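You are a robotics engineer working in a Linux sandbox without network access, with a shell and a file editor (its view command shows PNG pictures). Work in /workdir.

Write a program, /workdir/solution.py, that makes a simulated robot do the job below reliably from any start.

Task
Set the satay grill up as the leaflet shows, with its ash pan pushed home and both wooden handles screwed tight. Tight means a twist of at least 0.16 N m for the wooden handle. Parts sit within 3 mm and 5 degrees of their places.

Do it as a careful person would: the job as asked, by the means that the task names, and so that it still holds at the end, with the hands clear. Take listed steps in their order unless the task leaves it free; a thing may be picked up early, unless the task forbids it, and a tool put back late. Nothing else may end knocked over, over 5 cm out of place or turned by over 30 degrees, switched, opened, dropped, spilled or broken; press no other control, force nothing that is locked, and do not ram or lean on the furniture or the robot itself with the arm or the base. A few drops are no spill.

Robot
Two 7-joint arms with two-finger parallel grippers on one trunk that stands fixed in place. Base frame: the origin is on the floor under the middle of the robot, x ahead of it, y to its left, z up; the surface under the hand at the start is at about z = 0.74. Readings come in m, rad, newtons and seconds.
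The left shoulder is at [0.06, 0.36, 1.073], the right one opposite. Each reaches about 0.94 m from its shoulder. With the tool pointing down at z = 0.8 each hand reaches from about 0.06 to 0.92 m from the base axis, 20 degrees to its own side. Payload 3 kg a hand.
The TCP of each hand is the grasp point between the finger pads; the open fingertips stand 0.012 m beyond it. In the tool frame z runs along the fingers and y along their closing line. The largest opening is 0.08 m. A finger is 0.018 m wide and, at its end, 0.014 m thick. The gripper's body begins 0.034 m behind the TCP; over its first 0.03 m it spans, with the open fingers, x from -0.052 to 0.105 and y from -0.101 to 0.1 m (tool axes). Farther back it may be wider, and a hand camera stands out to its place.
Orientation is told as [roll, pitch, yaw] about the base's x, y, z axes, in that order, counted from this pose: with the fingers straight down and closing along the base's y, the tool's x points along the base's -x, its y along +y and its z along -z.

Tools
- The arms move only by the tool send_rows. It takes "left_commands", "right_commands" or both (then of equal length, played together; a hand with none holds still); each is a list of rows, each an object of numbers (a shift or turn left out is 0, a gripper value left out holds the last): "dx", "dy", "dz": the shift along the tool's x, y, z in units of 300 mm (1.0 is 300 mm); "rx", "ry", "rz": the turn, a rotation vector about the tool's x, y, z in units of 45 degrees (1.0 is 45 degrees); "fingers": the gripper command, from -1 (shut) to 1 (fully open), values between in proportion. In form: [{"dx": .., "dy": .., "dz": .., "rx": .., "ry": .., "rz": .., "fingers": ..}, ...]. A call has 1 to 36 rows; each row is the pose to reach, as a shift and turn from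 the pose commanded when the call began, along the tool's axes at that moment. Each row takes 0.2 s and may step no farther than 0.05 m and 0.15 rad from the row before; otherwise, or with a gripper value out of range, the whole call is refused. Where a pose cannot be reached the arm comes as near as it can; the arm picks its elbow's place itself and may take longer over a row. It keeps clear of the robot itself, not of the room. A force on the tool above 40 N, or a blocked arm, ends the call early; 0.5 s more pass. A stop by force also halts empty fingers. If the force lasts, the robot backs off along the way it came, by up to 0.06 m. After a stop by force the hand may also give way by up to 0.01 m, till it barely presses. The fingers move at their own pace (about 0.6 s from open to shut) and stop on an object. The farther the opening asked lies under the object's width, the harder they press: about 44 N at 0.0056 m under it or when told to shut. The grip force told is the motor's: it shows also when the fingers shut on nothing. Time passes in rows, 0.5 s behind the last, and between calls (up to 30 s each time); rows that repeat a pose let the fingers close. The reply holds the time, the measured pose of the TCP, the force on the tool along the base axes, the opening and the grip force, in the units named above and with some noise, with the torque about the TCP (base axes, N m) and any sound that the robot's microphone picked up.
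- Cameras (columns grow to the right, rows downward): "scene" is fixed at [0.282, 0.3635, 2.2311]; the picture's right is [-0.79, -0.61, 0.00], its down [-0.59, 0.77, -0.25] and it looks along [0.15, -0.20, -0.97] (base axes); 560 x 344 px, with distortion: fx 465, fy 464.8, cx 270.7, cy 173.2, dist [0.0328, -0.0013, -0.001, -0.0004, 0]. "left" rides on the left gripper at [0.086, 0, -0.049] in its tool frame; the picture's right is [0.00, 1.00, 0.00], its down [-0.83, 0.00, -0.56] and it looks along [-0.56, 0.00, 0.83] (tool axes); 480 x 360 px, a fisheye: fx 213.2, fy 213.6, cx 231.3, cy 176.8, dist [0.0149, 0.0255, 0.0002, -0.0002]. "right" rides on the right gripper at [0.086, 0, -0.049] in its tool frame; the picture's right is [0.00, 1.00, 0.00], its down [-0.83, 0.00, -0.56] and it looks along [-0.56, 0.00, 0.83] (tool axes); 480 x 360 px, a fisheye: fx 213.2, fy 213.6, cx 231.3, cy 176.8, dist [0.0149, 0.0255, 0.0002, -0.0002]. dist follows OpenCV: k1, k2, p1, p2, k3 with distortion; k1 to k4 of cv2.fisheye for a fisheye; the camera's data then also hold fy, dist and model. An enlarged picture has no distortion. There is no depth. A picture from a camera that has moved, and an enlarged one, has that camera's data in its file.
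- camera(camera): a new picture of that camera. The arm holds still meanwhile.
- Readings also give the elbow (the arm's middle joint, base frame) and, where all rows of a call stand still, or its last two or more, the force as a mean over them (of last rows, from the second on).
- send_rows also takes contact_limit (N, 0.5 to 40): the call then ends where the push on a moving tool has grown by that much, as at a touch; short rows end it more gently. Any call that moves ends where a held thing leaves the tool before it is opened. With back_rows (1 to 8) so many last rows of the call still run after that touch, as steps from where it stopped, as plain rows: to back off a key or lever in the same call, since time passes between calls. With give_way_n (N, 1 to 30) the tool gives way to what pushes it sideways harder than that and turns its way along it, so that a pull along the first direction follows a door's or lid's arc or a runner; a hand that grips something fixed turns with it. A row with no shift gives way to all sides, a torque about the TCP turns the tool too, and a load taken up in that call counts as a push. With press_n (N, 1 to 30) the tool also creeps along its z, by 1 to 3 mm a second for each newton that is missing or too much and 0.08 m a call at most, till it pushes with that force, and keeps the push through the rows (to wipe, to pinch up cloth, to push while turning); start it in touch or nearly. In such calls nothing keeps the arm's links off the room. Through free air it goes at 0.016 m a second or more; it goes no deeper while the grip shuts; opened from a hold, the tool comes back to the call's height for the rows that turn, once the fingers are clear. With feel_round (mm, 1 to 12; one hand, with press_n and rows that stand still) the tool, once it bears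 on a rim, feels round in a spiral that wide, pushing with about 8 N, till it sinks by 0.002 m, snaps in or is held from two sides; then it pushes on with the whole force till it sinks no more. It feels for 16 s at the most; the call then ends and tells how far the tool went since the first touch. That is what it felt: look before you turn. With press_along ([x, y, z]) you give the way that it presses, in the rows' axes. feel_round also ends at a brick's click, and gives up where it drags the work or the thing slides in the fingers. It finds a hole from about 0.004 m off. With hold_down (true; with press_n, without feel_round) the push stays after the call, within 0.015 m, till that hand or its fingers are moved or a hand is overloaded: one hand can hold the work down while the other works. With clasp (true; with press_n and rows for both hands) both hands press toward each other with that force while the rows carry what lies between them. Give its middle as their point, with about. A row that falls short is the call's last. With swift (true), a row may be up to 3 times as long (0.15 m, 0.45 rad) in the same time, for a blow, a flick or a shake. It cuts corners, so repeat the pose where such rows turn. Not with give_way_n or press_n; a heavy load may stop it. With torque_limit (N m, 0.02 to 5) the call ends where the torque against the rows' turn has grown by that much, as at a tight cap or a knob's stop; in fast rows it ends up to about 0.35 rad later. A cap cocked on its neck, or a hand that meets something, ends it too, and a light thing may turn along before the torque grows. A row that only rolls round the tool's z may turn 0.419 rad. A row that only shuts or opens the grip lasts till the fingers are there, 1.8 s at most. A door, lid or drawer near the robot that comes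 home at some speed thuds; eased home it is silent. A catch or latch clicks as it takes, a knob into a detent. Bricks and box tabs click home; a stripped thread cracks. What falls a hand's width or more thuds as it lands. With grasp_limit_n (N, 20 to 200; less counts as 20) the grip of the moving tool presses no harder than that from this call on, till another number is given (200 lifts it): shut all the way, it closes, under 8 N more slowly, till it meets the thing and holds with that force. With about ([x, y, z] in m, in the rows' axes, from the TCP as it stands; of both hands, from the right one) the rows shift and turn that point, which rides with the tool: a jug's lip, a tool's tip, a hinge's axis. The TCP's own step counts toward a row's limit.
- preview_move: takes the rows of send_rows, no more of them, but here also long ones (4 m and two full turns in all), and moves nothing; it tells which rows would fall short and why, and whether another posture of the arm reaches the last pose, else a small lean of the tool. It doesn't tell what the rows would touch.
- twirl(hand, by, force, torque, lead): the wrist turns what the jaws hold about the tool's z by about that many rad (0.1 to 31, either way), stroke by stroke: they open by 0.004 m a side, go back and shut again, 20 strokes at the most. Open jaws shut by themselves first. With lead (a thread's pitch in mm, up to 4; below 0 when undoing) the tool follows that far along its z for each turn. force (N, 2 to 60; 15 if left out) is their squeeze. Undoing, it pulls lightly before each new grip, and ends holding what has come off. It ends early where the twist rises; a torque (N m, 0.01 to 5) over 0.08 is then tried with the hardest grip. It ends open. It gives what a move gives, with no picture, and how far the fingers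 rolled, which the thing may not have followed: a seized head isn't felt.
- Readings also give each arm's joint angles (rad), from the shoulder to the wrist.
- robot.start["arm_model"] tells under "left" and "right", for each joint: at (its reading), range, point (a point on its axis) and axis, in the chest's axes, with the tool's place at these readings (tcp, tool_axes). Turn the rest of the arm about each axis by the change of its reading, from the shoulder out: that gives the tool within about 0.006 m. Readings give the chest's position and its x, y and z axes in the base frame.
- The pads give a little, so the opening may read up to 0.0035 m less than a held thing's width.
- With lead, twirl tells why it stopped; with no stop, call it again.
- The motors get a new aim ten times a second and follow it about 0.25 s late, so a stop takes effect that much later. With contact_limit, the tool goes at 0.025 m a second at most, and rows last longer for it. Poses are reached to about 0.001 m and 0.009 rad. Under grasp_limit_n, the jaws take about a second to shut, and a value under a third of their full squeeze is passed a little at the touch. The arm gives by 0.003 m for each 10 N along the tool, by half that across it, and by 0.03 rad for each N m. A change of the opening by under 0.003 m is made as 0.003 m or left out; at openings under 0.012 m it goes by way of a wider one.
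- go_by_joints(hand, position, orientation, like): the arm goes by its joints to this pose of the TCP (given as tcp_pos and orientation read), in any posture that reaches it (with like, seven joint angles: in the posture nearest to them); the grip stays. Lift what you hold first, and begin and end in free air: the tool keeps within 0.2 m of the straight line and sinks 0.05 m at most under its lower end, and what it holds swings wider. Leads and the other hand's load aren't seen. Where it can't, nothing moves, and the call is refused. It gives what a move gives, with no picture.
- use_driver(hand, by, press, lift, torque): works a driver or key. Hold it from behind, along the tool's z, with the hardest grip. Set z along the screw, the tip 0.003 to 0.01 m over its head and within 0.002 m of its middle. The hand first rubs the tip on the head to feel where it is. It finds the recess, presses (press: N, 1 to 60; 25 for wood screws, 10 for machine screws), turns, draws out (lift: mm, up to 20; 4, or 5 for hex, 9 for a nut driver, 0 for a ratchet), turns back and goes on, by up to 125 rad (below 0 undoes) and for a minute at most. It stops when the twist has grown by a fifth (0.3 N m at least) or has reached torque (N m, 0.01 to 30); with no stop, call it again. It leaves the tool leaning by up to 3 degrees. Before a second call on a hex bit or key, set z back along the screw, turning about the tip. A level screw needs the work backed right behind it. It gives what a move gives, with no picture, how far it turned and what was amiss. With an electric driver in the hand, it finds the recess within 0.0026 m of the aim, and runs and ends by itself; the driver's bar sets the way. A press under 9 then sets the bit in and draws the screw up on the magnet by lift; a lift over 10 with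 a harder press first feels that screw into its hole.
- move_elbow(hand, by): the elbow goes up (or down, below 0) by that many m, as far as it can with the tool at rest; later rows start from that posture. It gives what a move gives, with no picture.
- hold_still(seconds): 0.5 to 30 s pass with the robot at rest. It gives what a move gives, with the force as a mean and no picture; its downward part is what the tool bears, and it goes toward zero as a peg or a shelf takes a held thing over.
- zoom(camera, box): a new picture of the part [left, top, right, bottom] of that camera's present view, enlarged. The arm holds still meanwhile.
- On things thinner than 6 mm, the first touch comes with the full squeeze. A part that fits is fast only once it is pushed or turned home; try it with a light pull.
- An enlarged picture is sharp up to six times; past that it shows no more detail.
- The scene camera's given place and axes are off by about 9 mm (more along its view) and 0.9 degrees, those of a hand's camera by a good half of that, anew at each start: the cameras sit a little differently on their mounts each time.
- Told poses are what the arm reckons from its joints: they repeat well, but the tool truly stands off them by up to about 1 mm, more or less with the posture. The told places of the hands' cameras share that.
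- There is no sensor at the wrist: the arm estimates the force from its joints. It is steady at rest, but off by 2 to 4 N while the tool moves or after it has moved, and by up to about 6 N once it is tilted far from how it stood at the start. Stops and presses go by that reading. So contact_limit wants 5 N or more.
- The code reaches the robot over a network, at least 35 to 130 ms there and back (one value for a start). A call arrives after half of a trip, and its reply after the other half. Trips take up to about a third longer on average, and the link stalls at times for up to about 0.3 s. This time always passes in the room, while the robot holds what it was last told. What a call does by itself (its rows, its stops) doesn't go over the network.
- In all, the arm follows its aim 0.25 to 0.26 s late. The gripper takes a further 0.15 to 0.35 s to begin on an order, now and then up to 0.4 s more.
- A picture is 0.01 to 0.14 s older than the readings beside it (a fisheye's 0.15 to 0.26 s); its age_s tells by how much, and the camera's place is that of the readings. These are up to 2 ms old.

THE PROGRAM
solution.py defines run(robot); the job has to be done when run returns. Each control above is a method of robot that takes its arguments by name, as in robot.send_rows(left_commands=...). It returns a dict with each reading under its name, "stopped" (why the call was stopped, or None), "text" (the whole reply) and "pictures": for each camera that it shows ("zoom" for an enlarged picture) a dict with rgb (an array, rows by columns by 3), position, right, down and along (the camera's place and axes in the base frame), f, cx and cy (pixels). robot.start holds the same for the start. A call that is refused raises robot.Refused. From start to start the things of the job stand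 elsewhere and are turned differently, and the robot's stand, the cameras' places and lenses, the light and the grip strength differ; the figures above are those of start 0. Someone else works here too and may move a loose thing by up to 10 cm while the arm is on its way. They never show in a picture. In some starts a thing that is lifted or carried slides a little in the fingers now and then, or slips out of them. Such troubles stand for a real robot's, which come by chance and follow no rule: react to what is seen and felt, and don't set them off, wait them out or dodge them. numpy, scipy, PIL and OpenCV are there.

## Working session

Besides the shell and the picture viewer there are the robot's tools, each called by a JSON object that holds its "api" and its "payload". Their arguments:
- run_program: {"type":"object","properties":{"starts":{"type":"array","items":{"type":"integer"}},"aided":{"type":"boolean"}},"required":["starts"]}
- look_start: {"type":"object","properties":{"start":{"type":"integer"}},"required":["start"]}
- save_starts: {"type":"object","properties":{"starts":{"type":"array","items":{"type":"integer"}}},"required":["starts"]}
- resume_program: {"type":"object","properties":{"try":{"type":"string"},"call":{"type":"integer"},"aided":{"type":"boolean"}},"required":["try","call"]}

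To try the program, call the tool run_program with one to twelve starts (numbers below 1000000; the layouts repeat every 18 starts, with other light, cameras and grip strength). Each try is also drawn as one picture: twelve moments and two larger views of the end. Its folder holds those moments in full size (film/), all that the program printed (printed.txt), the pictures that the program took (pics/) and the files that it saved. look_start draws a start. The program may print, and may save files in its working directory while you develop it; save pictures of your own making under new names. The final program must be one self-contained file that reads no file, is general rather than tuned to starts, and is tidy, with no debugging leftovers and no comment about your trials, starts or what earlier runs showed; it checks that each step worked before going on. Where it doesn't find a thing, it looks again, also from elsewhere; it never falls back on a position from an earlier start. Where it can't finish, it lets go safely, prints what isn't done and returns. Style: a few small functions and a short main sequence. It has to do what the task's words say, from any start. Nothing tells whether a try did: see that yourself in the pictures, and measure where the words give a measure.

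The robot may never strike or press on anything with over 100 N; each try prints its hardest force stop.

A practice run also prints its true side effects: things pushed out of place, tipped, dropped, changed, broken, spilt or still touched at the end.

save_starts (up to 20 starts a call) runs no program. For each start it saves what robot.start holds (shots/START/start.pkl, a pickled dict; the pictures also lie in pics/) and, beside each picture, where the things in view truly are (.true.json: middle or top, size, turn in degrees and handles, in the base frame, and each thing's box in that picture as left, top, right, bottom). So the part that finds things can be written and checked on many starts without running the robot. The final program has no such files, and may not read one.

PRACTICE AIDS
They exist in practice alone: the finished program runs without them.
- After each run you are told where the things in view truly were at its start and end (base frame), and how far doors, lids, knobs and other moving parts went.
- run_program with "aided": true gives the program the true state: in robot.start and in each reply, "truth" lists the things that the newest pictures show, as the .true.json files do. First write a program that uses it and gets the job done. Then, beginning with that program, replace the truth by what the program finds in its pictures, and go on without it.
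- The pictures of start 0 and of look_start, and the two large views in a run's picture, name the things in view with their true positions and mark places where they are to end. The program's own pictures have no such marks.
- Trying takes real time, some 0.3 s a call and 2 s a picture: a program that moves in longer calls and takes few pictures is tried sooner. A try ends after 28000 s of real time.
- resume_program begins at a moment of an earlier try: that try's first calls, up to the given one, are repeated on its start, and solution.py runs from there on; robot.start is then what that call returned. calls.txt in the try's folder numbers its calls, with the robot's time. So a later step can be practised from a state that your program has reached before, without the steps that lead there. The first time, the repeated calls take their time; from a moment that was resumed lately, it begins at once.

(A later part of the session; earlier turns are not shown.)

```bash
cd /workdir && cat src/e_*.py src/f_*.py
```

```text
# ---------------------------------------------------------------- arms

SHOULDER = np.array([0.06, 0.36, 1.073])
UPPER_ARM, FOREARM, WRIST_OFFSET, WRIST_TO_TCP = 0.3266, 0.3928, 0.088, 0.207
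HAND_BALLS = np.array([(0, -60, -70), (0, 60, -70), (60, 0, -70), (0, 0, -140), (0, 0, -200), (0, 0, -260)]) * MM
BALL_RADIUS = 0.058


def angle_about(axis, a, b):
    return np.arctan2(dot(np.cross(a, b), axis), dot(a, b))


class Posture:
    """About how an arm stands at each of many tool poses, with its elbow on top: its joints,
    balls that cover it, and its slack (under 0: out of reach; 1: at ease)."""

    def __init__(self, side, tools):
        shoulder, along, up = SHOULDER * (1, side, 1), tools[..., :3, 2], np.array([0, 0, 1])
        wrist = flange = tools[..., :3, 3] - WRIST_TO_TCP * along - shoulder
        for _ in range(5):
            span, ahead = norm(wrist, axis=-1, keepdims=True), unit(wrist * (1, 1, 0))
            rise = np.arcsin(wrist[..., 2:] / span)
            at_shoulder, at_wrist = (np.arccos(np.clip((a * a + span * span - b * b) / (2 * a * span), -1, 1))
                                     for a, b in ((UPPER_ARM, FOREARM), (FOREARM, UPPER_ARM)))
            pitch, across = rise - at_wrist - 0.212, np.cross(up, ahead)
            forearm = np.cos(pitch) * ahead + np.sin(pitch) * up
            hinge = np.cross(forearm, along) + 0.8 * (across - dot(across, along) * along)
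            out = np.cross(along, unit(hinge))
            wrist = flange - WRIST_OFFSET * out
        roll, bend = angle_about(forearm, across, hinge), angle_about(unit(hinge), forearm, along)
        twist = (side * angle_about(-along, out, -tools[..., :3, 0]) + 1.25 * PI) % (2 * PI) - PI
        self.joints = np.concatenate([
            -side * np.arctan2(ahead[..., 1:2], ahead[..., :1]), 1.315 - rise - at_shoulder, 0 * span,
            0.467 + at_shoulder + at_wrist, -side * roll, bend, twist - PI / 4], -1)
        self.slack = np.concatenate([
            (0.706 - span) / 0.03, (2.2 - abs(roll)) / 0.6, (bend + 0.45) / 0.3, (2.75 - abs(twist)) / 0.5,
            (norm(hinge, axis=-1, keepdims=True) - 0.3) / 0.3], -1).min(-1).clip(max=1)
        elbow = UPPER_ARM * (np.cos(rise + at_shoulder) * ahead + np.sin(rise + at_shoulder) * up)
        links = np.stack([shoulder + elbow + t * (wrist - elbow) for t in np.linspace(0, 1, 7)], -2)
        self.span = span[..., 0]
        self.balls = np.concatenate([links, apply(tools, HAND_BALLS)], -2)


def apart(balls, others):
    """How far one arm stays from the other."""
    return norm(balls[..., None, :] - others[..., None, :, :], axis=-1).min((-1, -2)) - 2 * BALL_RADIUS


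def straight(a, b, step=0.035, swing=0.11):
    distance, angle = gap(a, b)
    return between(a, b, int(max(distance / step, angle / swing)) + 1)


def sweep(a, b, long_way=False):
    """Poses on the straight way from a to b that turn about the vertical and lean evenly."""
    ends = []
    for pose in (a, b):
        w, x, y, z = Rotation.from_matrix((pose @ DOWN)[:3, :3]).as_quat(scalar_first=True)
        yaw = 2 * np.arctan2(z, w)
        ends.append(np.r_[pose[:3, 3], yaw, twist_of(turn(z=-yaw) @ pose @ DOWN)[3:5]])
    change = ends[1] - ends[0]
    change[3] = (change[3] + PI) % (2 * PI) - PI
    change[3] -= long_way * np.sign(change[3]) * 2 * PI
    count = int(max(norm(change[:3]) / 0.035, norm(change[3:]) / 0.11)) + 1
    steps = (ends[0] + change * i / count for i in range(1, count + 1))
    return [flat(*step[:4]) @ turn(*step[4:]) @ DOWN for step in steps]


def row(move):
    twist = twist_of(move) / ([0.3] * 3 + [PI / 4] * 3)
    return dict(zip(("dx", "dy", "dz", "rx", "ry", "rz"), map(float, twist)))


class Link:
    """The robot's controls, with its newest readings."""

    def __init__(self, robot):
        self.robot, self.readings = robot, dict(robot.start)

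    def call(self, control, **arguments):
        try:
            reply = getattr(self.robot, control)(**arguments)
        except self.robot.Refused as refusal:
            raise Trouble(f"the robot refused {control}: {refusal}") from None
        self.readings.update(reply)
        return reply

    def drive(self, paths, opening=None, **options):
        """Leads each arm through its poses. Tells why the move was stopped, if it was."""
        fingers = {} if opening is None else {"fingers": opening / 0.04 - 1}
        paths = {arm: [*path, path[-1]] for arm, path in paths.items()}
        for first in range(0, max(map(len, paths.values())), 36):
            commands = {f"{arm.name}_commands": [row(inv(arm.pose) @ pose) | fingers for pose in path[first:first + 36]]
                        for arm, path in paths.items()}
            stopped = self.call("send_rows", **commands, **options)["stopped"]
            if stopped:
                return stopped
        return None


class Arm:
    """One arm with its gripper and its camera."""

    def __init__(self, link, name, side):
        self.link, self.name, self.side = link, name, side
        self.parked = flat(0.48, 0.03 + side * 0.6, 1.04, -side * 1.15) @ DOWN @ turn(y=-0.35)
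        self.parked_balls = self.posture(self.parked).balls
        self.picture = link.readings["pictures"][name]
        self.mount, self.mount_error = inv(self.pose) @ camera_pose(self.picture), np.eye(4)
        self.table_tint = None
        self.load = None        # the thing between the fingers
        self.held = None        # ... its pose in the tool's frame
        self.taken_at = None    # ... and where it was picked up

    def reading(self, key):
        return self.link.readings[f"{self.name}_{key}"]

    @property
    def pose(self):
        pose = shift(*self.reading("tcp_pos"))
        pose[:3, :3] = Rotation.from_euler("xyz", self.reading("orientation")).as_matrix()
        return pose @ DOWN

    @property
    def hand(self):
        return hand_shape(2 * round(self.reading("opening") / (2 * MM)))

    @property
    def cloud(self):
        """Points on the hand and on its load, in the tool's frame."""
        load = [apply(self.held, self.load.kind.shape.cloud)] if self.load else []
        return np.vstack([self.hand.cloud, *load])

    @property
    def balls(self):
        return self.posture(self.pose).balls

    def posture(self, tools):
        return Posture(self.side, np.asarray(tools))

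    def look(self):
        return View(self.link.call("camera", camera=self.name)["pictures"][self.name], self)

    def zoom(self, points):
        """An enlarged picture of the points."""
        pixels = project(self.picture, apply(inv(self.pose @ self.mount), points))
        middle, half = (pixels.min(0) + pixels.max(0)) / 2, np.clip(np.ptp(pixels, axis=0).max() / 2, 40, 170)
        middle = middle.clip(half, np.array(self.picture["rgb"].shape[1::-1]) - half)
        frame = [round(edge) for edge in (*middle - half, *middle + half)]
        return View(self.link.call("zoom", camera=self.name, box=frame)["pictures"]["zoom"], self)

    def follow(self, path, opening=None, **options):
        stopped = self.link.drive({self: path}, opening, **options)
        distance, angle = gap(self.pose, path[-1])
        if stopped or distance > 0.012 or angle > 0.06:
            raise Trouble(f"the {self.name} hand did not get where it was sent ({stopped})")

    def settle(self, target):
        """Goes straight to a near pose and takes out what is left of the error."""
        for _ in range(3):
            self.follow(straight(self.pose, target, 0.015), contact_limit=15)
            distance, angle = gap(self.pose, target)
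            if distance < 0.6 * MM and angle < 0.35 * DEG:
                return

    def feel(self, target, limit=10):
        """Goes slowly toward a pose till it is there or touches; tells how far it fell short."""
        self.link.drive({self: straight(self.pose, target, 0.004)}, contact_limit=limit)
        return gap(self.pose, target)[0]

    def lift_elbow(self):
        if self.balls[0, 2] - self.reading("elbow")[2] > 0.025:
            self.link.call("move_elbow", hand=self.name, by=0.2)

    def untwist(self):
        """Brings the joints back, if the shoulder has turned over. The hand has to be in free air."""
        joints = self.posture(self.pose).joints
        if abs(joints - self.reading("joint angles")).max() > 1.5:
            self.link.call("go_by_joints", hand=self.name, position=self.reading("tcp_pos"),
                           orientation=self.reading("orientation"), like=joints.tolist())

    def grip(self, opening):
        self.link.call("send_rows", **{f"{self.name}_commands": [{"fingers": opening / 0.04 - 1}]})
        return self.reading("opening")


# ---------------------------------------------------------------- planning

MARGINS = (2, 5, 9, 14)
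CROWDING = np.array([np.inf, 3, 1, 0.3, 0])
HOVER = shift(z=0.06)
RELAY_COST = 5


class Relief:
    """The heights of things on a millimetre grid, grown by several margins."""

    def __init__(self, things, heaps):
        heights = np.zeros(3 * np.array(heaps.shape), np.uint16)
        solids = [apply(thing.pose, solid) for thing in things for solid in thing.kind.shape.solids]
        for solid in sorted(solids, key=lambda solid: solid[:, 2].max()):
            corners = ((solid[:, :2] - CORNER) / MM).round().astype(np.int32)[:, ::-1]
            cv2.fillConvexPoly(heights, cv2.convexHull(corners), round((solid[:, 2].max() - TABLE) / MM))
        heights = np.maximum(heights, heaps.astype(np.uint16).repeat(3, 0).repeat(3, 1))
        self.floors = []
        for margin, more in zip(MARGINS, np.diff(MARGINS, prepend=0)):
            heights = cv2.dilate(heights, disc(more))
            self.floors.append(np.where(heights > 0, heights + margin, 3))

    def crowding(self, cloud, poses, over=0.0):
        """How much speaks against each pose of the points; without end where they would touch."""
        poses = (shift(*-CORNER, over - TABLE) @ np.reshape(poses, (-1, 4, 4)) / MM).astype(np.float32)
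        result = np.zeros(len(poses))
        for i, pose in enumerate(poses):
            x, y, z = pose[:3, :3] @ cloud.T.astype(np.float32) + pose[:3, 3:]
            cells = np.ravel_multi_index((x.astype(int), y.astype(int)), self.floors[0].shape, mode="clip")
            result[i] = CROWDING[sum((z >= floor.take(cells)).all() for floor in self.floors)]
        return result


def raised(pose, height):
    return shift(z=max(0, height - pose[2, 3])) @ pose


def find_way(arm, start, target, relief, cloud, other, lowest=0.06):
    """The lowest way for the hand and its load that keeps clear of all and of the other arm."""
    if relief.crowding(cloud, target) == np.inf:
        return None
    for height, long_way in product(TABLE + np.arange(lowest, 0.32, 0.025), (False, True)):
        a, b = raised(start, height), raised(target, height)
        across = [a, *sweep(a, b, long_way)]
        if relief.crowding(cloud, [a, b]).max() > 0.3:
            continue
        path = [*straight(start, a), *across, b, *straight(b, target)]
        posture = arm.posture(path)
        smooth = abs(np.diff(posture.joints, axis=0)).max() < 0.6
        if (smooth and posture.slack[1:].min() > min(0, posture.slack[0]) and apart(posture.balls, other).min() > 0.025
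                and relief.crowding(cloud, across).max() <= 0.3):
            return path
    return None


@dataclass
class Move:
    """One hand takes a thing from one pose to another, which may be its seat."""
    thing: Thing
    arm: Arm
    grasp: Grasp
    start: np.ndarray
    end: np.ndarray
    seat: np.ndarray = None


class World:
    """What is known of the table, and what the arms can do there."""

    def __init__(self, link):
        self.link, self.arms = link, [Arm(link, "left", 1), Arm(link, "right", -1)]
        self.things, self.heaps, self.top = [], np.zeros(CELLS.shape[:2]), None
        self.variations = cycle([(0, 0.03, 0), (-0.03, 0.07, 0), (-0.02, -0.01, 0.02)])

    def all(self, kind):
        return [thing for thing in self.things if thing.kind is kind]

    @property
    def grill(self):
        return self.all(GRILL)[0]

    def loose(self, kind):
        return [thing for thing in self.all(kind) if thing.seat is None]

    def free_seats(self, kind):
        taken = [thing.seat for thing in self.all(kind)]
        return [seat for seat in kind.seats if not any(seat is other for other in taken)]

    def whole_grill(self):
        return [thing for thing in self.things if thing.kind is GRILL or thing.seat is not None]

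    def put_grill(self, pose):
        change = pose @ inv(self.grill.pose)
        for thing in self.whole_grill():
            thing.pose = change @ thing.pose

    def others(self, *things):
        return [thing for thing in self.things if thing not in things]

    def blocks(self, thing):
        """What may hide a thing from a camera."""
        loads = {arm.load: arm.pose @ arm.held for arm in self.arms if arm.load}
        bodies = [(other.kind.shape, loads.get(other, other.pose)) for other in self.others(thing)]
        return bodies + [(arm.hand, arm.pose) for arm in self.arms]

    def relief(self, *without):
        return Relief(self.others(*without), self.heaps)

    def other_arm(self, arm):
        return self.arms[arm is self.arms[0]]

    def strain(self, arm, tools):
        """How much speaks against each pose for the arm; without end where it is out of reach."""
        posture = arm.posture(tools)
        fine = (posture.slack > 0.1) & (apart(posture.balls, self.other_arm(arm).parked_balls) > 0.03)
        return np.where(fine, 3 * (1 - posture.slack) ** 2 + posture.span ** 2, np.inf)

    def holds(self, kind, poses, relief, approach=HOVER, taking=False):
        """What speaks against holding a thing, by arm, pose, spin and grasp."""
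        total = np.full((2, len(poses), len(kind.spins), len(kind.grasps)), np.inf)
        for grasp, costs in zip(kind.grasps, np.moveaxis(total, -1, 0)):
            hand, tools = hand_shape(grasp.opening), np.array(poses)[:, None] @ kind.spins @ (grasp.taking if taking else grasp.pose)
            worth = apply(tools, np.vstack(hand.solids))[..., 2].min(-1) > TABLE + 3 * MM
            for arm, cost in zip(self.arms, costs):
                cost[worth] = np.maximum(self.strain(arm, tools[worth]), self.strain(arm, approach @ tools[worth]))
            worth = np.isfinite(costs).any(0)
            costs[:, worth] += grasp.cost + relief.crowding(hand.cloud, tools[worth])
        return total

    def seat_holds(self, kind, seat, relief):
        entry = self.grill.pose @ place(*kind.entry) @ inv(self.grill.pose)
        costs = self.holds(kind, [self.grill.pose @ seat], relief, entry)
        if kind is HANDLE:
            costs[..., 1:] = np.inf
        return costs

    def supports(self, cloud, poses):
        cells = ((apply(np.asarray(poses), cloud[::10])[..., :2] - CORNER) / CELL).astype(int)
        inner = cv2.erode(self.top, disc(5))
        return inner.take(np.ravel_multi_index(cells.T, inner.shape, mode="clip")).all(0)

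    def spots(self, kind, relief):
        """Free places where a thing can be put down for a while."""
        turned = [turn(z=yaw * DEG) @ rest for rest in kind.rests for yaw in range(0, kind.period_on(rest), 30)]
        poses = np.array([shift(x, y, TABLE) @ pose for x in np.arange(0.4, 0.85, 0.05)
                          for y in np.arange(-0.5, 0.6, 0.05) for pose in turned]).reshape(-1, 4, 4)
        poses = poses[self.supports(kind.shape.cloud, poses)]
        return list(poses[relief.crowding(kind.shape.cloud, poses, 4 * MM) == 0])

    def workable(self, thing, relief, starts, ends, poses, seats):
        """The best pair of holds between which there is a way, as a move with its cost."""
        kind = thing.kind
        total = starts[:, :, :, None, :] + ends[:, :, None, :, :]
        order = np.argsort(total, axis=None)[:40]
        for a, p, first, last, g in zip(*np.unravel_index(order[np.isfinite(total.flat[order])], total.shape)):
            arm, grasp = self.arms[a], kind.grasps[g]
            move = Move(thing, arm, grasp, thing.pose @ kind.spins[first], poses[p] @ kind.spins[last], seats[p])
            cloud = np.vstack([hand_shape(round(grasp.width)).cloud, apply(inv(grasp.pose), kind.shape.cloud)])
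            if find_way(arm, HOVER @ move.start @ grasp.taking, self.entry(move) @ grasp.pose, relief, cloud,
                        self.other_arm(arm).parked_balls):
                return total[a, p, first, last, g], move
        return np.inf, None

    def entry(self, move):
        """The pose from which the thing goes straight to the move's end."""
        if move.seat is None:
            return shift(z=0.03) @ move.end
        return self.grill.pose @ place(*move.thing.kind.entry) @ inv(self.grill.pose) @ move.end

    def next_move(self, thing):
        """The move that takes a thing to a seat, or else to a spot on its way there."""
        kind, relief, seats = thing.kind, self.relief(thing), self.free_seats(thing.kind)
        starts = self.holds(kind, [thing.pose], relief, taking=True)
        ends = np.concatenate([self.seat_holds(kind, seat, relief) for seat in seats], 1)
        direct = self.workable(thing, relief, starts, ends, [self.grill.pose @ seat for seat in seats], seats)
        if direct[0] < 2 * RELAY_COST or not np.isfinite(starts).any():
            return direct
        spots = self.spots(kind, relief) + [self.grill.pose @ RING] * (kind is HANDLE and bool(self.free_seats(POT)))
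        if not spots:
            return direct
        stops, onward = self.holds(kind, spots, relief), ends.min((1, 2), keepdims=True)
        for _ in range(2):
            rest = (stops + onward).min((0, 2, 3), keepdims=True) + RELAY_COST
            onward = np.minimum(onward, (stops + rest).min((1, 2), keepdims=True))
        detour = norm(np.array(spots)[:, :2, 3] - self.grill.pose[:2, 3], axis=1)[:, None, None]
        relayed = self.workable(thing, relief, starts, stops + rest + detour, spots, [None] * len(spots))
        return min(direct, relayed, key=lambda found: found[0])

    def move_away(self, things, coming):
        """A move that takes the first thing that can be moved out of the way of what is coming."""
        points = np.vstack([apply(other.pose, other.kind.shape.cloud[::10]) for other in coming])
        for thing in things:
            kind, now, later = thing.kind, self.relief(thing), Relief(self.others(thing) + coming, self.heaps)
            spots = self.spots(kind, now)
            if spots:
                room = cdist(np.array(spots)[:, :3, 3], points).min(1) - kind.shape.radius
                ends = self.holds(kind, spots, later) + 30 * (0.1 - room).clip(0)[:, None, None]
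                starts = self.holds(kind, [thing.pose], now, taking=True)
                if move := self.workable(thing, now, starts, ends, spots, [None] * len(spots))[1]:
                    return move
        return None

    def plan_move(self, kind):
        """The best move toward a seat for a thing of that kind, or else one that makes room for it."""
        move = min(map(self.next_move, self.loose(kind)), key=lambda found: found[0])[1]
        if move:
            return move
        stuck = self.loose(kind)[0]
        coming = [stuck] + [Thing(kind, self.grill.pose @ place(*kind.entry) @ seat) for seat in self.free_seats(kind)]
        room = apply(np.array([thing.pose for thing in coming]), kind.shape.cloud).reshape(-1, 3)
        gaps = {other: cdist(apply(other.pose, other.kind.shape.cloud[::5]), room).min()
                for later in LEAFLET_ORDER for other in self.loose(later) if other is not stuck}
        return self.move_away(sorted((other for other in gaps if gaps[other] < 0.1), key=gaps.get), coming)


# ---------------------------------------------------------------- planning to carry the grill

# Grips come in sets for opposite walls; either hand may take either set of a pair.
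WALL_GRIPS = np.array([
    [Grasp(side * x, side * y, 100 + abs(tilt) / 10, 3, yaw, tilt).pose for yaw in yaws for tilt in (0, -30, 30)]
    for x, y, yaws in [(138.5, 0, (90, -90))] + [(x, y, (0, 180)) for x in (70, 90) for y in (-50.5, 50.5)]
    for side in (1, -1)])
TILT_COSTS = np.array([0, 1, 1, 0, 1, 1])
CARRY_COST, UNWORKABLE = 6, 40


@dataclass
class Carry:
    """Both hands take the grill by opposite walls and carry it through these poses."""
    grips: list
    path: np.ndarray


def two_hand_costs(world, poses, relief):
    """What speaks against holding the grill: by pose, and by pair of walls, left grip and right grip."""
    hand, own = hand_shape(14).cloud, Relief(world.whole_grill(), 0 * world.heaps)
    fixed = own.crowding(hand, world.grill.pose @ WALL_GRIPS.reshape(-1, 4, 4)).reshape(-1, 6) + TILT_COSTS
    opposite = np.arange(len(WALL_GRIPS)) ^ 1
    postures, costs = [], []
    for arm, walls in zip(world.arms, (slice(None), opposite)):
        tools = poses[:, None, None] @ WALL_GRIPS[walls]
        postures.append(arm.posture(tools))
        cost = np.where(postures[-1].slack > 0.15, 3 * (1 - postures[-1].slack) ** 2 + fixed[walls], np.inf)
        cost[np.isfinite(cost)] += relief.crowding(hand[::2], tools[np.isfinite(cost)])
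        costs.append(cost)
    (left, right), total = postures, costs[0][..., None] + costs[1][..., None, :]
    pose, wall, a, b = fine = np.nonzero(np.isfinite(total))
    room = apart(left.balls[pose, wall, a], right.balls[pose, wall, b])
    total[fine] += np.where(room > 0.03, 60 * (0.06 - room).clip(0), np.inf)
    return total.reshape(len(poses), -1)


def plan_carry(world, start, end, relief):
    """The easiest carry between two poses, if there is one."""
    steps = np.array([start, *straight(start, end, 0.012, 0.05)])
    cloud = np.vstack([apply(inv(world.grill.pose) @ thing.pose, thing.kind.shape.cloud) for thing in world.whole_grill()])
    for lift in (0.015, 0.035, 0.06):
        path = shift(z=lift) @ steps
        if relief.crowding(cloud, path).max() <= 1:
            costs = two_hand_costs(world, np.array([start, *path[::3], end]), relief).max(0)
            wall, a, b = np.unravel_index(costs.argmin(), (len(WALL_GRIPS), 6, 6))
            return Carry([WALL_GRIPS[wall, a], WALL_GRIPS[wall ^ 1, b]], path) if costs.min() < np.inf else None
    return None


def free_grill_poses(world, yaws, step, relief):
    poses = np.array([flat(x, y, TABLE, yaw * DEG) for x in np.arange(0.5, 0.8, step)
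                      for y in np.arange(-0.1, 0.26, step) for yaw in yaws])
    cloud = GRILL.shape.cloud
    poses = poses[world.supports(cloud[cloud[:, 2] < 0.03], poses)]
    return poses[relief.crowding(cloud, poses, 4 * MM) <= 1]


def seat_costs(world, poses, kind, seat, relief):
    """For each pose of the grill: what speaks against fitting a thing there, with a plain grasp."""
    tools = np.array([seat @ spin @ grasp.pose for spin in kind.spins for grasp in kind.grasps if not grasp.cost])
    slack = np.max([arm.posture(poses[:, None] @ tools).slack for arm in world.arms], (0, 2))
    crowding = relief.crowding(kind.shape.cloud[::3], poses @ place(*kind.entry) @ seat)
    return (np.where(slack > 0.2, 3 * (1 - slack) ** 2, np.inf) + crowding).clip(max=UNWORKABLE)


def pick_costs(world, poses, thing, relief, grill):
    """For each pose of the grill: what speaks against picking a loose thing up."""
    kind, into = thing.kind, world.grill.pose @ inv(poses)
    costs, best = world.holds(kind, [thing.pose], relief, taking=True).min((0, 1)), np.full(len(poses), 1.0 * UNWORKABLE)
    for spin, grasp in zip(*np.unravel_index(np.argsort(costs, axis=None), costs.shape)):
        tool, hand = thing.pose @ kind.spins[spin] @ kind.grasps[grasp].taking, hand_shape(kind.grasps[grasp].opening)
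        low, worse = hand.cloud[apply(tool, hand.cloud)[:, 2] < TABLE + 0.15][::2], best > costs[spin, grasp]
        best[worse] = np.minimum(best[worse], costs[spin, grasp] + grill.crowding(low, into[worse] @ tool))
    return best + UNWORKABLE * (grill.crowding(kind.shape.cloud[::3], into @ thing.pose, 4 * MM) > 1)


def awkwardness(world, poses):
    """For each pose of the grill: what speaks against the free seats, and against each loose thing."""
    seats, picks, grill = np.zeros(len(poses)), {}, Relief(world.whole_grill(), 0 * world.heaps)
    for rank, kind in enumerate(LEAFLET_ORDER):
        later = Relief([thing for other in LEAFLET_ORDER[rank + 1:] for thing in world.loose(other)], world.heaps)
        seats += sum(seat_costs(world, poses, kind, seat, later) for seat in world.free_seats(kind))
        picks.update({thing: pick_costs(world, poses, thing, later, grill) for thing in world.loose(kind)})
    return seats, picks


def plan_grill(world):
    """The carries that bring the grill to where it is easiest to work on, and the things that it would hem in there."""
    here, relief = world.grill.pose, world.relief(*world.whole_grill())
    ends = np.array([here, *free_grill_poses(world, (-100, -90, -80), 0.015, relief)])
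    poses = np.array([*ends, *free_grill_poses(world, (-15, 0, 15, 90, 165, 180, 195), 0.03, relief)])
    seats, picks = awkwardness(world, ends)
    finish = seats + sum(picks.values()) + 5 * UNWORKABLE * (ends[:, 1, 0] > -0.8)
    if finish[0] < finish.min() + CARRY_COST:
        return [], []
    holds = two_hand_costs(world, poses, relief)
    legs = np.array([(hold + holds).min(1) for hold in holds]) / 2 + CARRY_COST
    legs += 10 * norm(poses[:, None, :2, 3] - poses[:, :2, 3], axis=2)
    legs[poses[:, :2, 0] @ poses[:, :2, 0].T < -0.3] = np.inf
    for _ in range(30):
        costs, before = dijkstra(np.where(np.isfinite(legs), legs, 0), indices=0, return_predecessors=True)
        stop = last = np.argmin(costs[:len(ends)] + finish)
        carries = []
        while stop and (carry := plan_carry(world, poses[before[stop]], poses[stop], relief)):
            carries.insert(0, carry)
            stop = before[stop]
        if not stop:
            return carries, [thing for thing, cost in picks.items() if cost[last] >= UNWORKABLE > cost[0]]
        legs[before[stop], stop] = np.inf
    return [], []
```

```bash
cd /workdir && cat src/g_*.py src/h_*.py
```

```text
# ---------------------------------------------------------------- looking and travelling

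LOOKOUTS = [(0.52, 0.12, 1.05, 0), (0.62, -0.08, 1.03, 55), (0.73, 0.06, 1.03, -180), (0.73, 0.42, 1.05, -90),
            (0.5, 0.52, 1.08, 0)]
SEARCH_ORDER = [GRATE, PAN, LOG, POT, LID, HANDLE, BAR]
WORK_SPACE = box((-215, 215), (-115, 60), (20, 150)) * MM
SEEN, GLIMPSED = 0.45, 0.25


def travel(world, arm, target):
    """Takes the hand and its load to a pose, if need be by way of its parking place."""
    relief, other = world.relief(arm.load), world.other_arm(arm).balls
    lowest = 0.06 if arm.load else 0.15
    for stops in ([target], [arm.parked, target]):
        ways = [find_way(arm, a, b, relief, arm.cloud, other, lowest) for a, b in zip([arm.pose, *stops], stops)]
        if all(ways):
            arm.follow(sum(ways, []))
            return arm.lift_elbow()
    raise Trouble(f"the {arm.name} hand has no clear way")


def park(world, *arms):
    for arm in arms:
        if gap(arm.pose, arm.parked)[0] > 0.01:
            travel(world, arm, arm.parked)
        arm.untwist()
        if arm.reading("opening") < 0.075:
            arm.grip(0.08)


def look_round(world):
    """Pictures of the whole table, each time from somewhat other places."""
    views, aside = [], shift(*next(world.variations))
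    park(world, *world.arms)
    for arm in world.arms:
        for x, y, z, yaw in LOOKOUTS:
            travel(world, arm, aside @ flat(x, arm.side * y, z, arm.side * yaw * DEG) @ DOWN)
            views.append(arm.look())
        park(world, arm)
        views.append(arm.look())
    return views


def find_grill(world, views):
    """Finds the grill; the first time, it also serves to calibrate the cameras."""
    guesses = [guess for guess, _ in Overview(views).guesses(GRILL, 3)]
    if world.things:
        pose, share = max((fit_resting(GRILL, guess, views, []) for guess in [on_table(world.grill.pose), *guesses]),
                          key=lambda fit: fit[1])
    else:
        fits = [calibrate(views, guess) for guess in guesses]
        fits.append(calibrate(views, max(fits, key=lambda fit: fit[1])[0]))
        pose, share, errors = max(fits, key=lambda fit: fit[1])
        for arm in world.arms:
            arm.mount_error = errors[arm]
    if share < SEEN:
        raise Trouble("the grill was not found")
    return pose


def survey(world):
    """Finds everything anew."""
    views = look_round(world)
    pose = find_grill(world, views)
    if world.things:
        world.put_grill(pose)
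    things, overview = world.whole_grill() or [Thing(GRILL, pose)], Overview(views)
    for thing in things:
        overview.strike(thing)
    for kind in [kind for kind in SEARCH_ORDER for _ in kind.seats] + [BLOCK]:
        if sum(thing.kind is kind for thing in things) < max(1, len(kind.seats)) and (thing := overview.find(kind, things)):
            things.append(thing)
            overview.strike(thing)
    if things[-1].kind is BLOCK and not any(thing.kind is SHIELD for thing in things):
        block = things[-1].pose
        pose, share = fit_pose(SHIELD.shape, block @ place(0, 0, 8), views, block, (15, 1, 0, 0, 0, 0.5), [t.body for t in things])
        if share > SEEN:
            things.append(Thing(SHIELD, pose))
            overview.strike(things[-1])
    world.things, world.heaps, world.top = things, overview.heaps(), overview.top


def refit(world, thing, views):
    """Corrects the pose of a loose thing that should still be about where it was."""
    pose, share = fit_resting(thing.kind, thing.pose, views, world.others(thing), 2)
    if share < SEEN:
        raise Trouble(f"the {thing.kind.name} is no longer where it was")
    if thing is world.grill:
        world.put_grill(pose)
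    else:
        thing.pose = pose


def fit_grill(world, view, slack):
    level = on_table(world.grill.pose)
    spread = (slack, slack, 1.2, 0.2, 0.2, slack / 4)
    return fit_pose(GRILL.shape, level, [view], level @ place(0, 0, 70), spread, world.blocks(world.grill))


def look_at_grill(world, arm):
    """Refits the grill. Gives the arm's own view of it and one from the other arm that agrees with that."""
    own, side = arm.look(), world.other_arm(arm).zoom(apply(world.grill.pose, WORK_SPACE))
    from_side, share = fit_grill(world, side, 3)
    if share < SEEN:
        raise Trouble("the grill is no longer where it was")
    world.put_grill(from_side)
    pose, share = fit_grill(world, own, 1.5)
    if share > GLIMPSED:
        world.put_grill(pose)
        side.correction = pose @ inv(from_side)
    return [own, side]


def refit_load(world, arm, views):
    """Sees how the load lies between the fingers."""
    thing = arm.load
    as_before, slid = (fit_pose(thing.kind.shape, arm.pose @ arm.held, views, arm.pose, spread, world.blocks(thing))
                       for spread in ((1.2, 0.5, 1, 0.3, 1, 0.3), (6, 0.6, 4, 0.5, 5, 0.3)))
    pose, share = slid if slid[1] > as_before[1] + 0.05 else as_before
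    if share < GLIMPSED:
        raise Trouble(f"the {thing.kind.name} does not lie well in the fingers")
    thing.pose, arm.held = pose, inv(arm.pose) @ pose


def near(kind, pose, other, millimetres, degrees):
    distance, angle = gap(pose @ shift(*kind.shape.middle), other @ shift(*kind.shape.middle))
    return distance < millimetres * MM and angle < degrees * DEG


def fit_freely(world, thing, views, slack):
    """Fits a thing that may be off by about that many millimetres, in any direction."""
    kind, axes = thing.kind, thing.pose @ shift(*thing.kind.shape.middle)
    degrees = min(2 * slack, slack * MM / kind.shape.radius / DEG)
    spread = (slack, slack, slack, degrees, degrees, degrees * (kind.spin > 30))
    return fit_pose(kind.shape, thing.pose, views, axes, spread, world.blocks(thing))


def check_seated(world, thing, views):
    """Looks whether a fitted thing is in its place. If it shows elsewhere, it is loose again."""
    pose, share = fit_freely(world, thing, views, 1.5)
    if share > SEEN and near(thing.kind, pose, thing.pose, 2.7, 4.5):
        return
    other, more = fit_freely(world, thing, views, 6)
    pose, share = (other, more) if more > share + 0.05 else (pose, share)
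    if share < GLIMPSED:
        world.things.remove(thing)
        raise Trouble(f"the {thing.kind.name} is not in its place")
    if not near(thing.kind, pose, thing.pose, 2.7, 4.5):
        thing.pose, thing.seat = pose, None


# ---------------------------------------------------------------- picking up and putting down

def pick(world, move):
    thing, arm, grasp = move.thing, move.arm, move.grasp
    thing.pose = move.start
    park(world, world.other_arm(arm))
    arm.grip(grasp.opening * MM)
    travel(world, arm, HOVER @ thing.pose @ grasp.taking)
    refit(world, thing, [arm.look()])
    arm.settle(shift(z=0.03) @ thing.pose @ grasp.taking)
    refit(world, thing, [arm.look()])
    if arm.feel(thing.pose @ grasp.taking) > 2 * MM:
        raise Trouble(f"the hand met something on its way to the {thing.kind.name}")
    if not max(-6, 1 - grasp.width) < arm.grip(0) / MM - grasp.width < 3:
        raise Trouble(f"the fingers missed the {thing.kind.name}")
    arm.load, arm.held, arm.taken_at = thing, inv(grasp.pose), thing.pose
    arm.follow(straight(arm.pose, shift(z=0.03) @ arm.pose, 0.007))
    refit_load(world, arm, [arm.look()])


def release(arm, opening):
    arm.load.pose, arm.load = arm.pose @ arm.held, None
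    arm.grip(opening * MM)


def withdraw(arm):
    arm.follow(straight(arm.pose, HOVER @ arm.pose, 0.012))


def put_aside(world, move):
    arm, thing = move.arm, move.thing
    travel(world, arm, shift(z=0.03) @ move.end @ inv(arm.held))
    refit_load(world, arm, [arm.look()])
    arm.settle(shift(z=0.015) @ move.end @ inv(arm.held))
    if arm.feel(shift(z=-1 * MM) @ move.end @ inv(arm.held)) > 5 * MM:
        raise Trouble(f"the {thing.kind.name} could not be put down")
    release(arm, move.grasp.opening)
    thing.pose = move.end
    withdraw(arm)


def line_up(world, arm, within):
    """Brings the load to a pose in the grill's frame, by sight."""
    for _ in range(4):
        refit_load(world, arm, look_at_grill(world, arm))
        close = near(arm.load.kind, arm.load.pose, world.grill.pose @ within, 2.5, 1.5)
        arm.settle(world.grill.pose @ within @ inv(arm.held))
        if close:
            return
    raise Trouble(f"the {arm.load.kind.name} could not be lined up")


def push_home(world, arm, within):
    """Pushes the load lightly into its place and looks whether it is there."""
    kind, outward = arm.load.kind, unit(np.array(arm.load.kind.entry))
    arm.feel(world.grill.pose @ place(*-2.5 * outward) @ within @ inv(arm.held))
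    refit_load(world, arm, look_at_grill(world, arm))
    short = (apply(inv(world.grill.pose), arm.load.middle) - apply(within, kind.shape.middle))[0] @ outward
    return short < 2 * MM and near(kind, arm.load.pose, world.grill.pose @ within, 4, 4)


def feel_onto_stud(world, arm, within):
    seat = world.grill.pose @ within
    if arm.feel(shift(z=4 * MM) @ seat @ inv(arm.held)) > 3 * MM:
        arm.link.call("send_rows", **{f"{arm.name}_commands": [{}] * 4}, press_n=10, feel_round=4)
    return (arm.pose @ arm.held)[2, 3] - seat[2, 3] < 7 * MM


def insert(world, arm, within):
    """Takes the load into its place. Where that fails, it backs out and aims a little differently."""
    kind = arm.load.kind
    for along, across in ((0, 0), (0, 0.7), (1.5, 0), (-1.5, 0), (0, -1), (0, 0)):
        aim = place(*np.array([along, 0, 0]) + across * np.cross(unit(np.array(kind.entry)), (1, 0, 0))) @ within
        line_up(world, arm, place(*kind.entry) @ aim)
        outside = arm.pose
        with suppress(Trouble):
            if (feel_onto_stud if kind is HANDLE else push_home)(world, arm, aim):
                return
        arm.follow(straight(arm.pose, outside, 0.004))
    raise Trouble(f"the {kind.name} did not go into its place")


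def screw_tight(arm, handle):
    arm.settle(flat(*handle.pose[:3, 3], yaw_of(handle.pose)) @ HANDLE.grasps[0].pose)
    for _ in range(3):
        if "rose to the torque" in arm.link.call("twirl", hand=arm.name, by=25, lead=1.25, torque=0.3)["text"]:
            return
    raise Trouble("the handle did not get tight")


def fit_in(world, move):
    arm, thing = move.arm, move.thing
    within = inv(world.grill.pose) @ move.end
    travel(world, arm, world.entry(move) @ inv(arm.held))
    insert(world, arm, within)
    release(arm, move.grasp.opening)
    if thing.kind is HANDLE:
        screw_tight(arm, thing)
    thing.pose, thing.seat = world.grill.pose @ within, move.seat
    withdraw(arm)
    check_seated(world, thing, look_at_grill(world, arm))


def move_both(world, changes, **options):
    return world.link.drive({arm: [change @ arm.pose for change in changes] for arm in world.arms}, **options)


def carry_grill(world, carry):
    """Both hands take the grill by its walls and set it down elsewhere."""
    grill, hands = world.grill, list(zip(world.arms, carry.grips))
    world.put_grill(on_table(grill.pose))
    park(world, *world.arms)
    for arm, grip in hands:
        arm.grip(14 * MM)
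        travel(world, arm, HOVER @ grill.pose @ grip)
    refit(world, grill, [arm.look() for arm in world.arms])
    for arm, grip in hands:
        arm.settle(shift(z=0.035) @ grill.pose @ grip)
        if arm.feel(grill.pose @ grip) > 2 * MM:
            raise Trouble("the hand met something on its way to the grill's wall")
    if not all([0.5 * MM < arm.grip(0) < 6 * MM for arm in world.arms]):
        raise Trouble("the fingers missed the grill's wall")
    end = on_table(carry.path[-1])
    poses = [*straight(grill.pose, carry.path[0], 0.004), *carry.path, *straight(carry.path[-1], end, 0.004)]
    if stopped := move_both(world, [pose @ inv(grill.pose) for pose in poses]):
        height = max((arm.pose @ inv(grip))[2, 3] for arm, grip in hands) - TABLE
        move_both(world, straight(shift(), shift(z=-height), 0.004), contact_limit=25)
        raise Trouble(f"the grill could not be carried ({stopped})")
    world.put_grill(end)
    for arm in world.arms:
        arm.grip(14 * MM)
    move_both(world, straight(shift(), HOVER, 0.012))
    refit(world, grill, [arm.look() for arm in world.arms])


def let_go(world):
    """Sets down what a hand still holds, if it can where it came from, and takes the hands up."""
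    for arm in world.arms:
        if arm.load and arm.reading("opening") > 1 * MM:
            with suppress(Trouble):
                travel(world, arm, shift(z=0.03) @ arm.taken_at @ inv(arm.held))
                refit_load(world, arm, [arm.look()])
                arm.settle(shift(z=0.022) @ arm.taken_at @ inv(arm.held))
            arm.feel(shift(z=TABLE - 2 * MM - apply(arm.pose, arm.cloud)[:, 2].min()) @ arm.pose)
        arm.load = None
        arm.grip(min(0.08, max(arm.reading("opening") + 8 * MM, 14 * MM)))
    for arm in world.arms:
        with suppress(Trouble):
            arm.follow(straight(arm.pose, raised(arm.pose, TABLE + 0.19), 0.012))


def perform(world, move):
    pick(world, move)
    (put_aside if move.seat is None else fit_in)(world, move)


def bring_grill_near(world):
    """Carries the grill to where the hands can work on it, after clearing away what it would hem in."""
    for _ in range(5):
        carries, hemmed_in = plan_grill(world)
        way = [Thing(GRILL, pose) for carry in carries for pose in carry.path[::-3]]
        move = hemmed_in and world.move_away(hemmed_in, way)
        if not move:
            break
        perform(world, move)
    for carry in carries:
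        carry_grill(world, carry)


def install(world, kind):
    """Brings all things of a kind to their seats."""
    for _ in range(10):
        if not world.free_seats(kind):
            return
        if not world.loose(kind):
            raise Trouble(f"a {kind.name} was not found")
        move = world.plan_move(kind)
        if move is None:
            break
        perform(world, move)
    raise Trouble(f"no way was found to fit the {kind.name}")


def inspect(world):
    """With the hands clear, looks from both sides whether all that shows is still in its place."""
    park(world, *world.arms)
    views = [arm.zoom(apply(world.grill.pose, WORK_SPACE)) for arm in world.arms]
    for view in views:
        pose, share = fit_grill(world, view, 3)
        if share < SEEN:
            raise Trouble("the grill is no longer where it was")
        view.correction = world.grill.pose @ inv(pose)
    for thing in world.whole_grill()[1:]:
        pose, share = fit_freely(world, thing, views, 2)
        if share > SEEN and not near(thing.kind, pose, thing.pose, 3.5, 5):
            thing.pose, thing.seat = pose, None
            raise Trouble(f"the {thing.kind.name} has left its place")


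def set_up(world):
    survey(world)
    for kind in LEAFLET_ORDER:
        if kind in (HANDLE, BAR):
            bring_grill_near(world)
        install(world, kind)
    inspect(world)


def run(robot):
    world = World(Link(robot))
    for _ in range(7):
        try:
            return set_up(world)
        except Trouble as trouble:
            print(trouble)
            let_go(world)
    print("not done:", ", ".join(kind.name for kind in LEAFLET_ORDER if world.free_seats(kind)) or "the last check")
```

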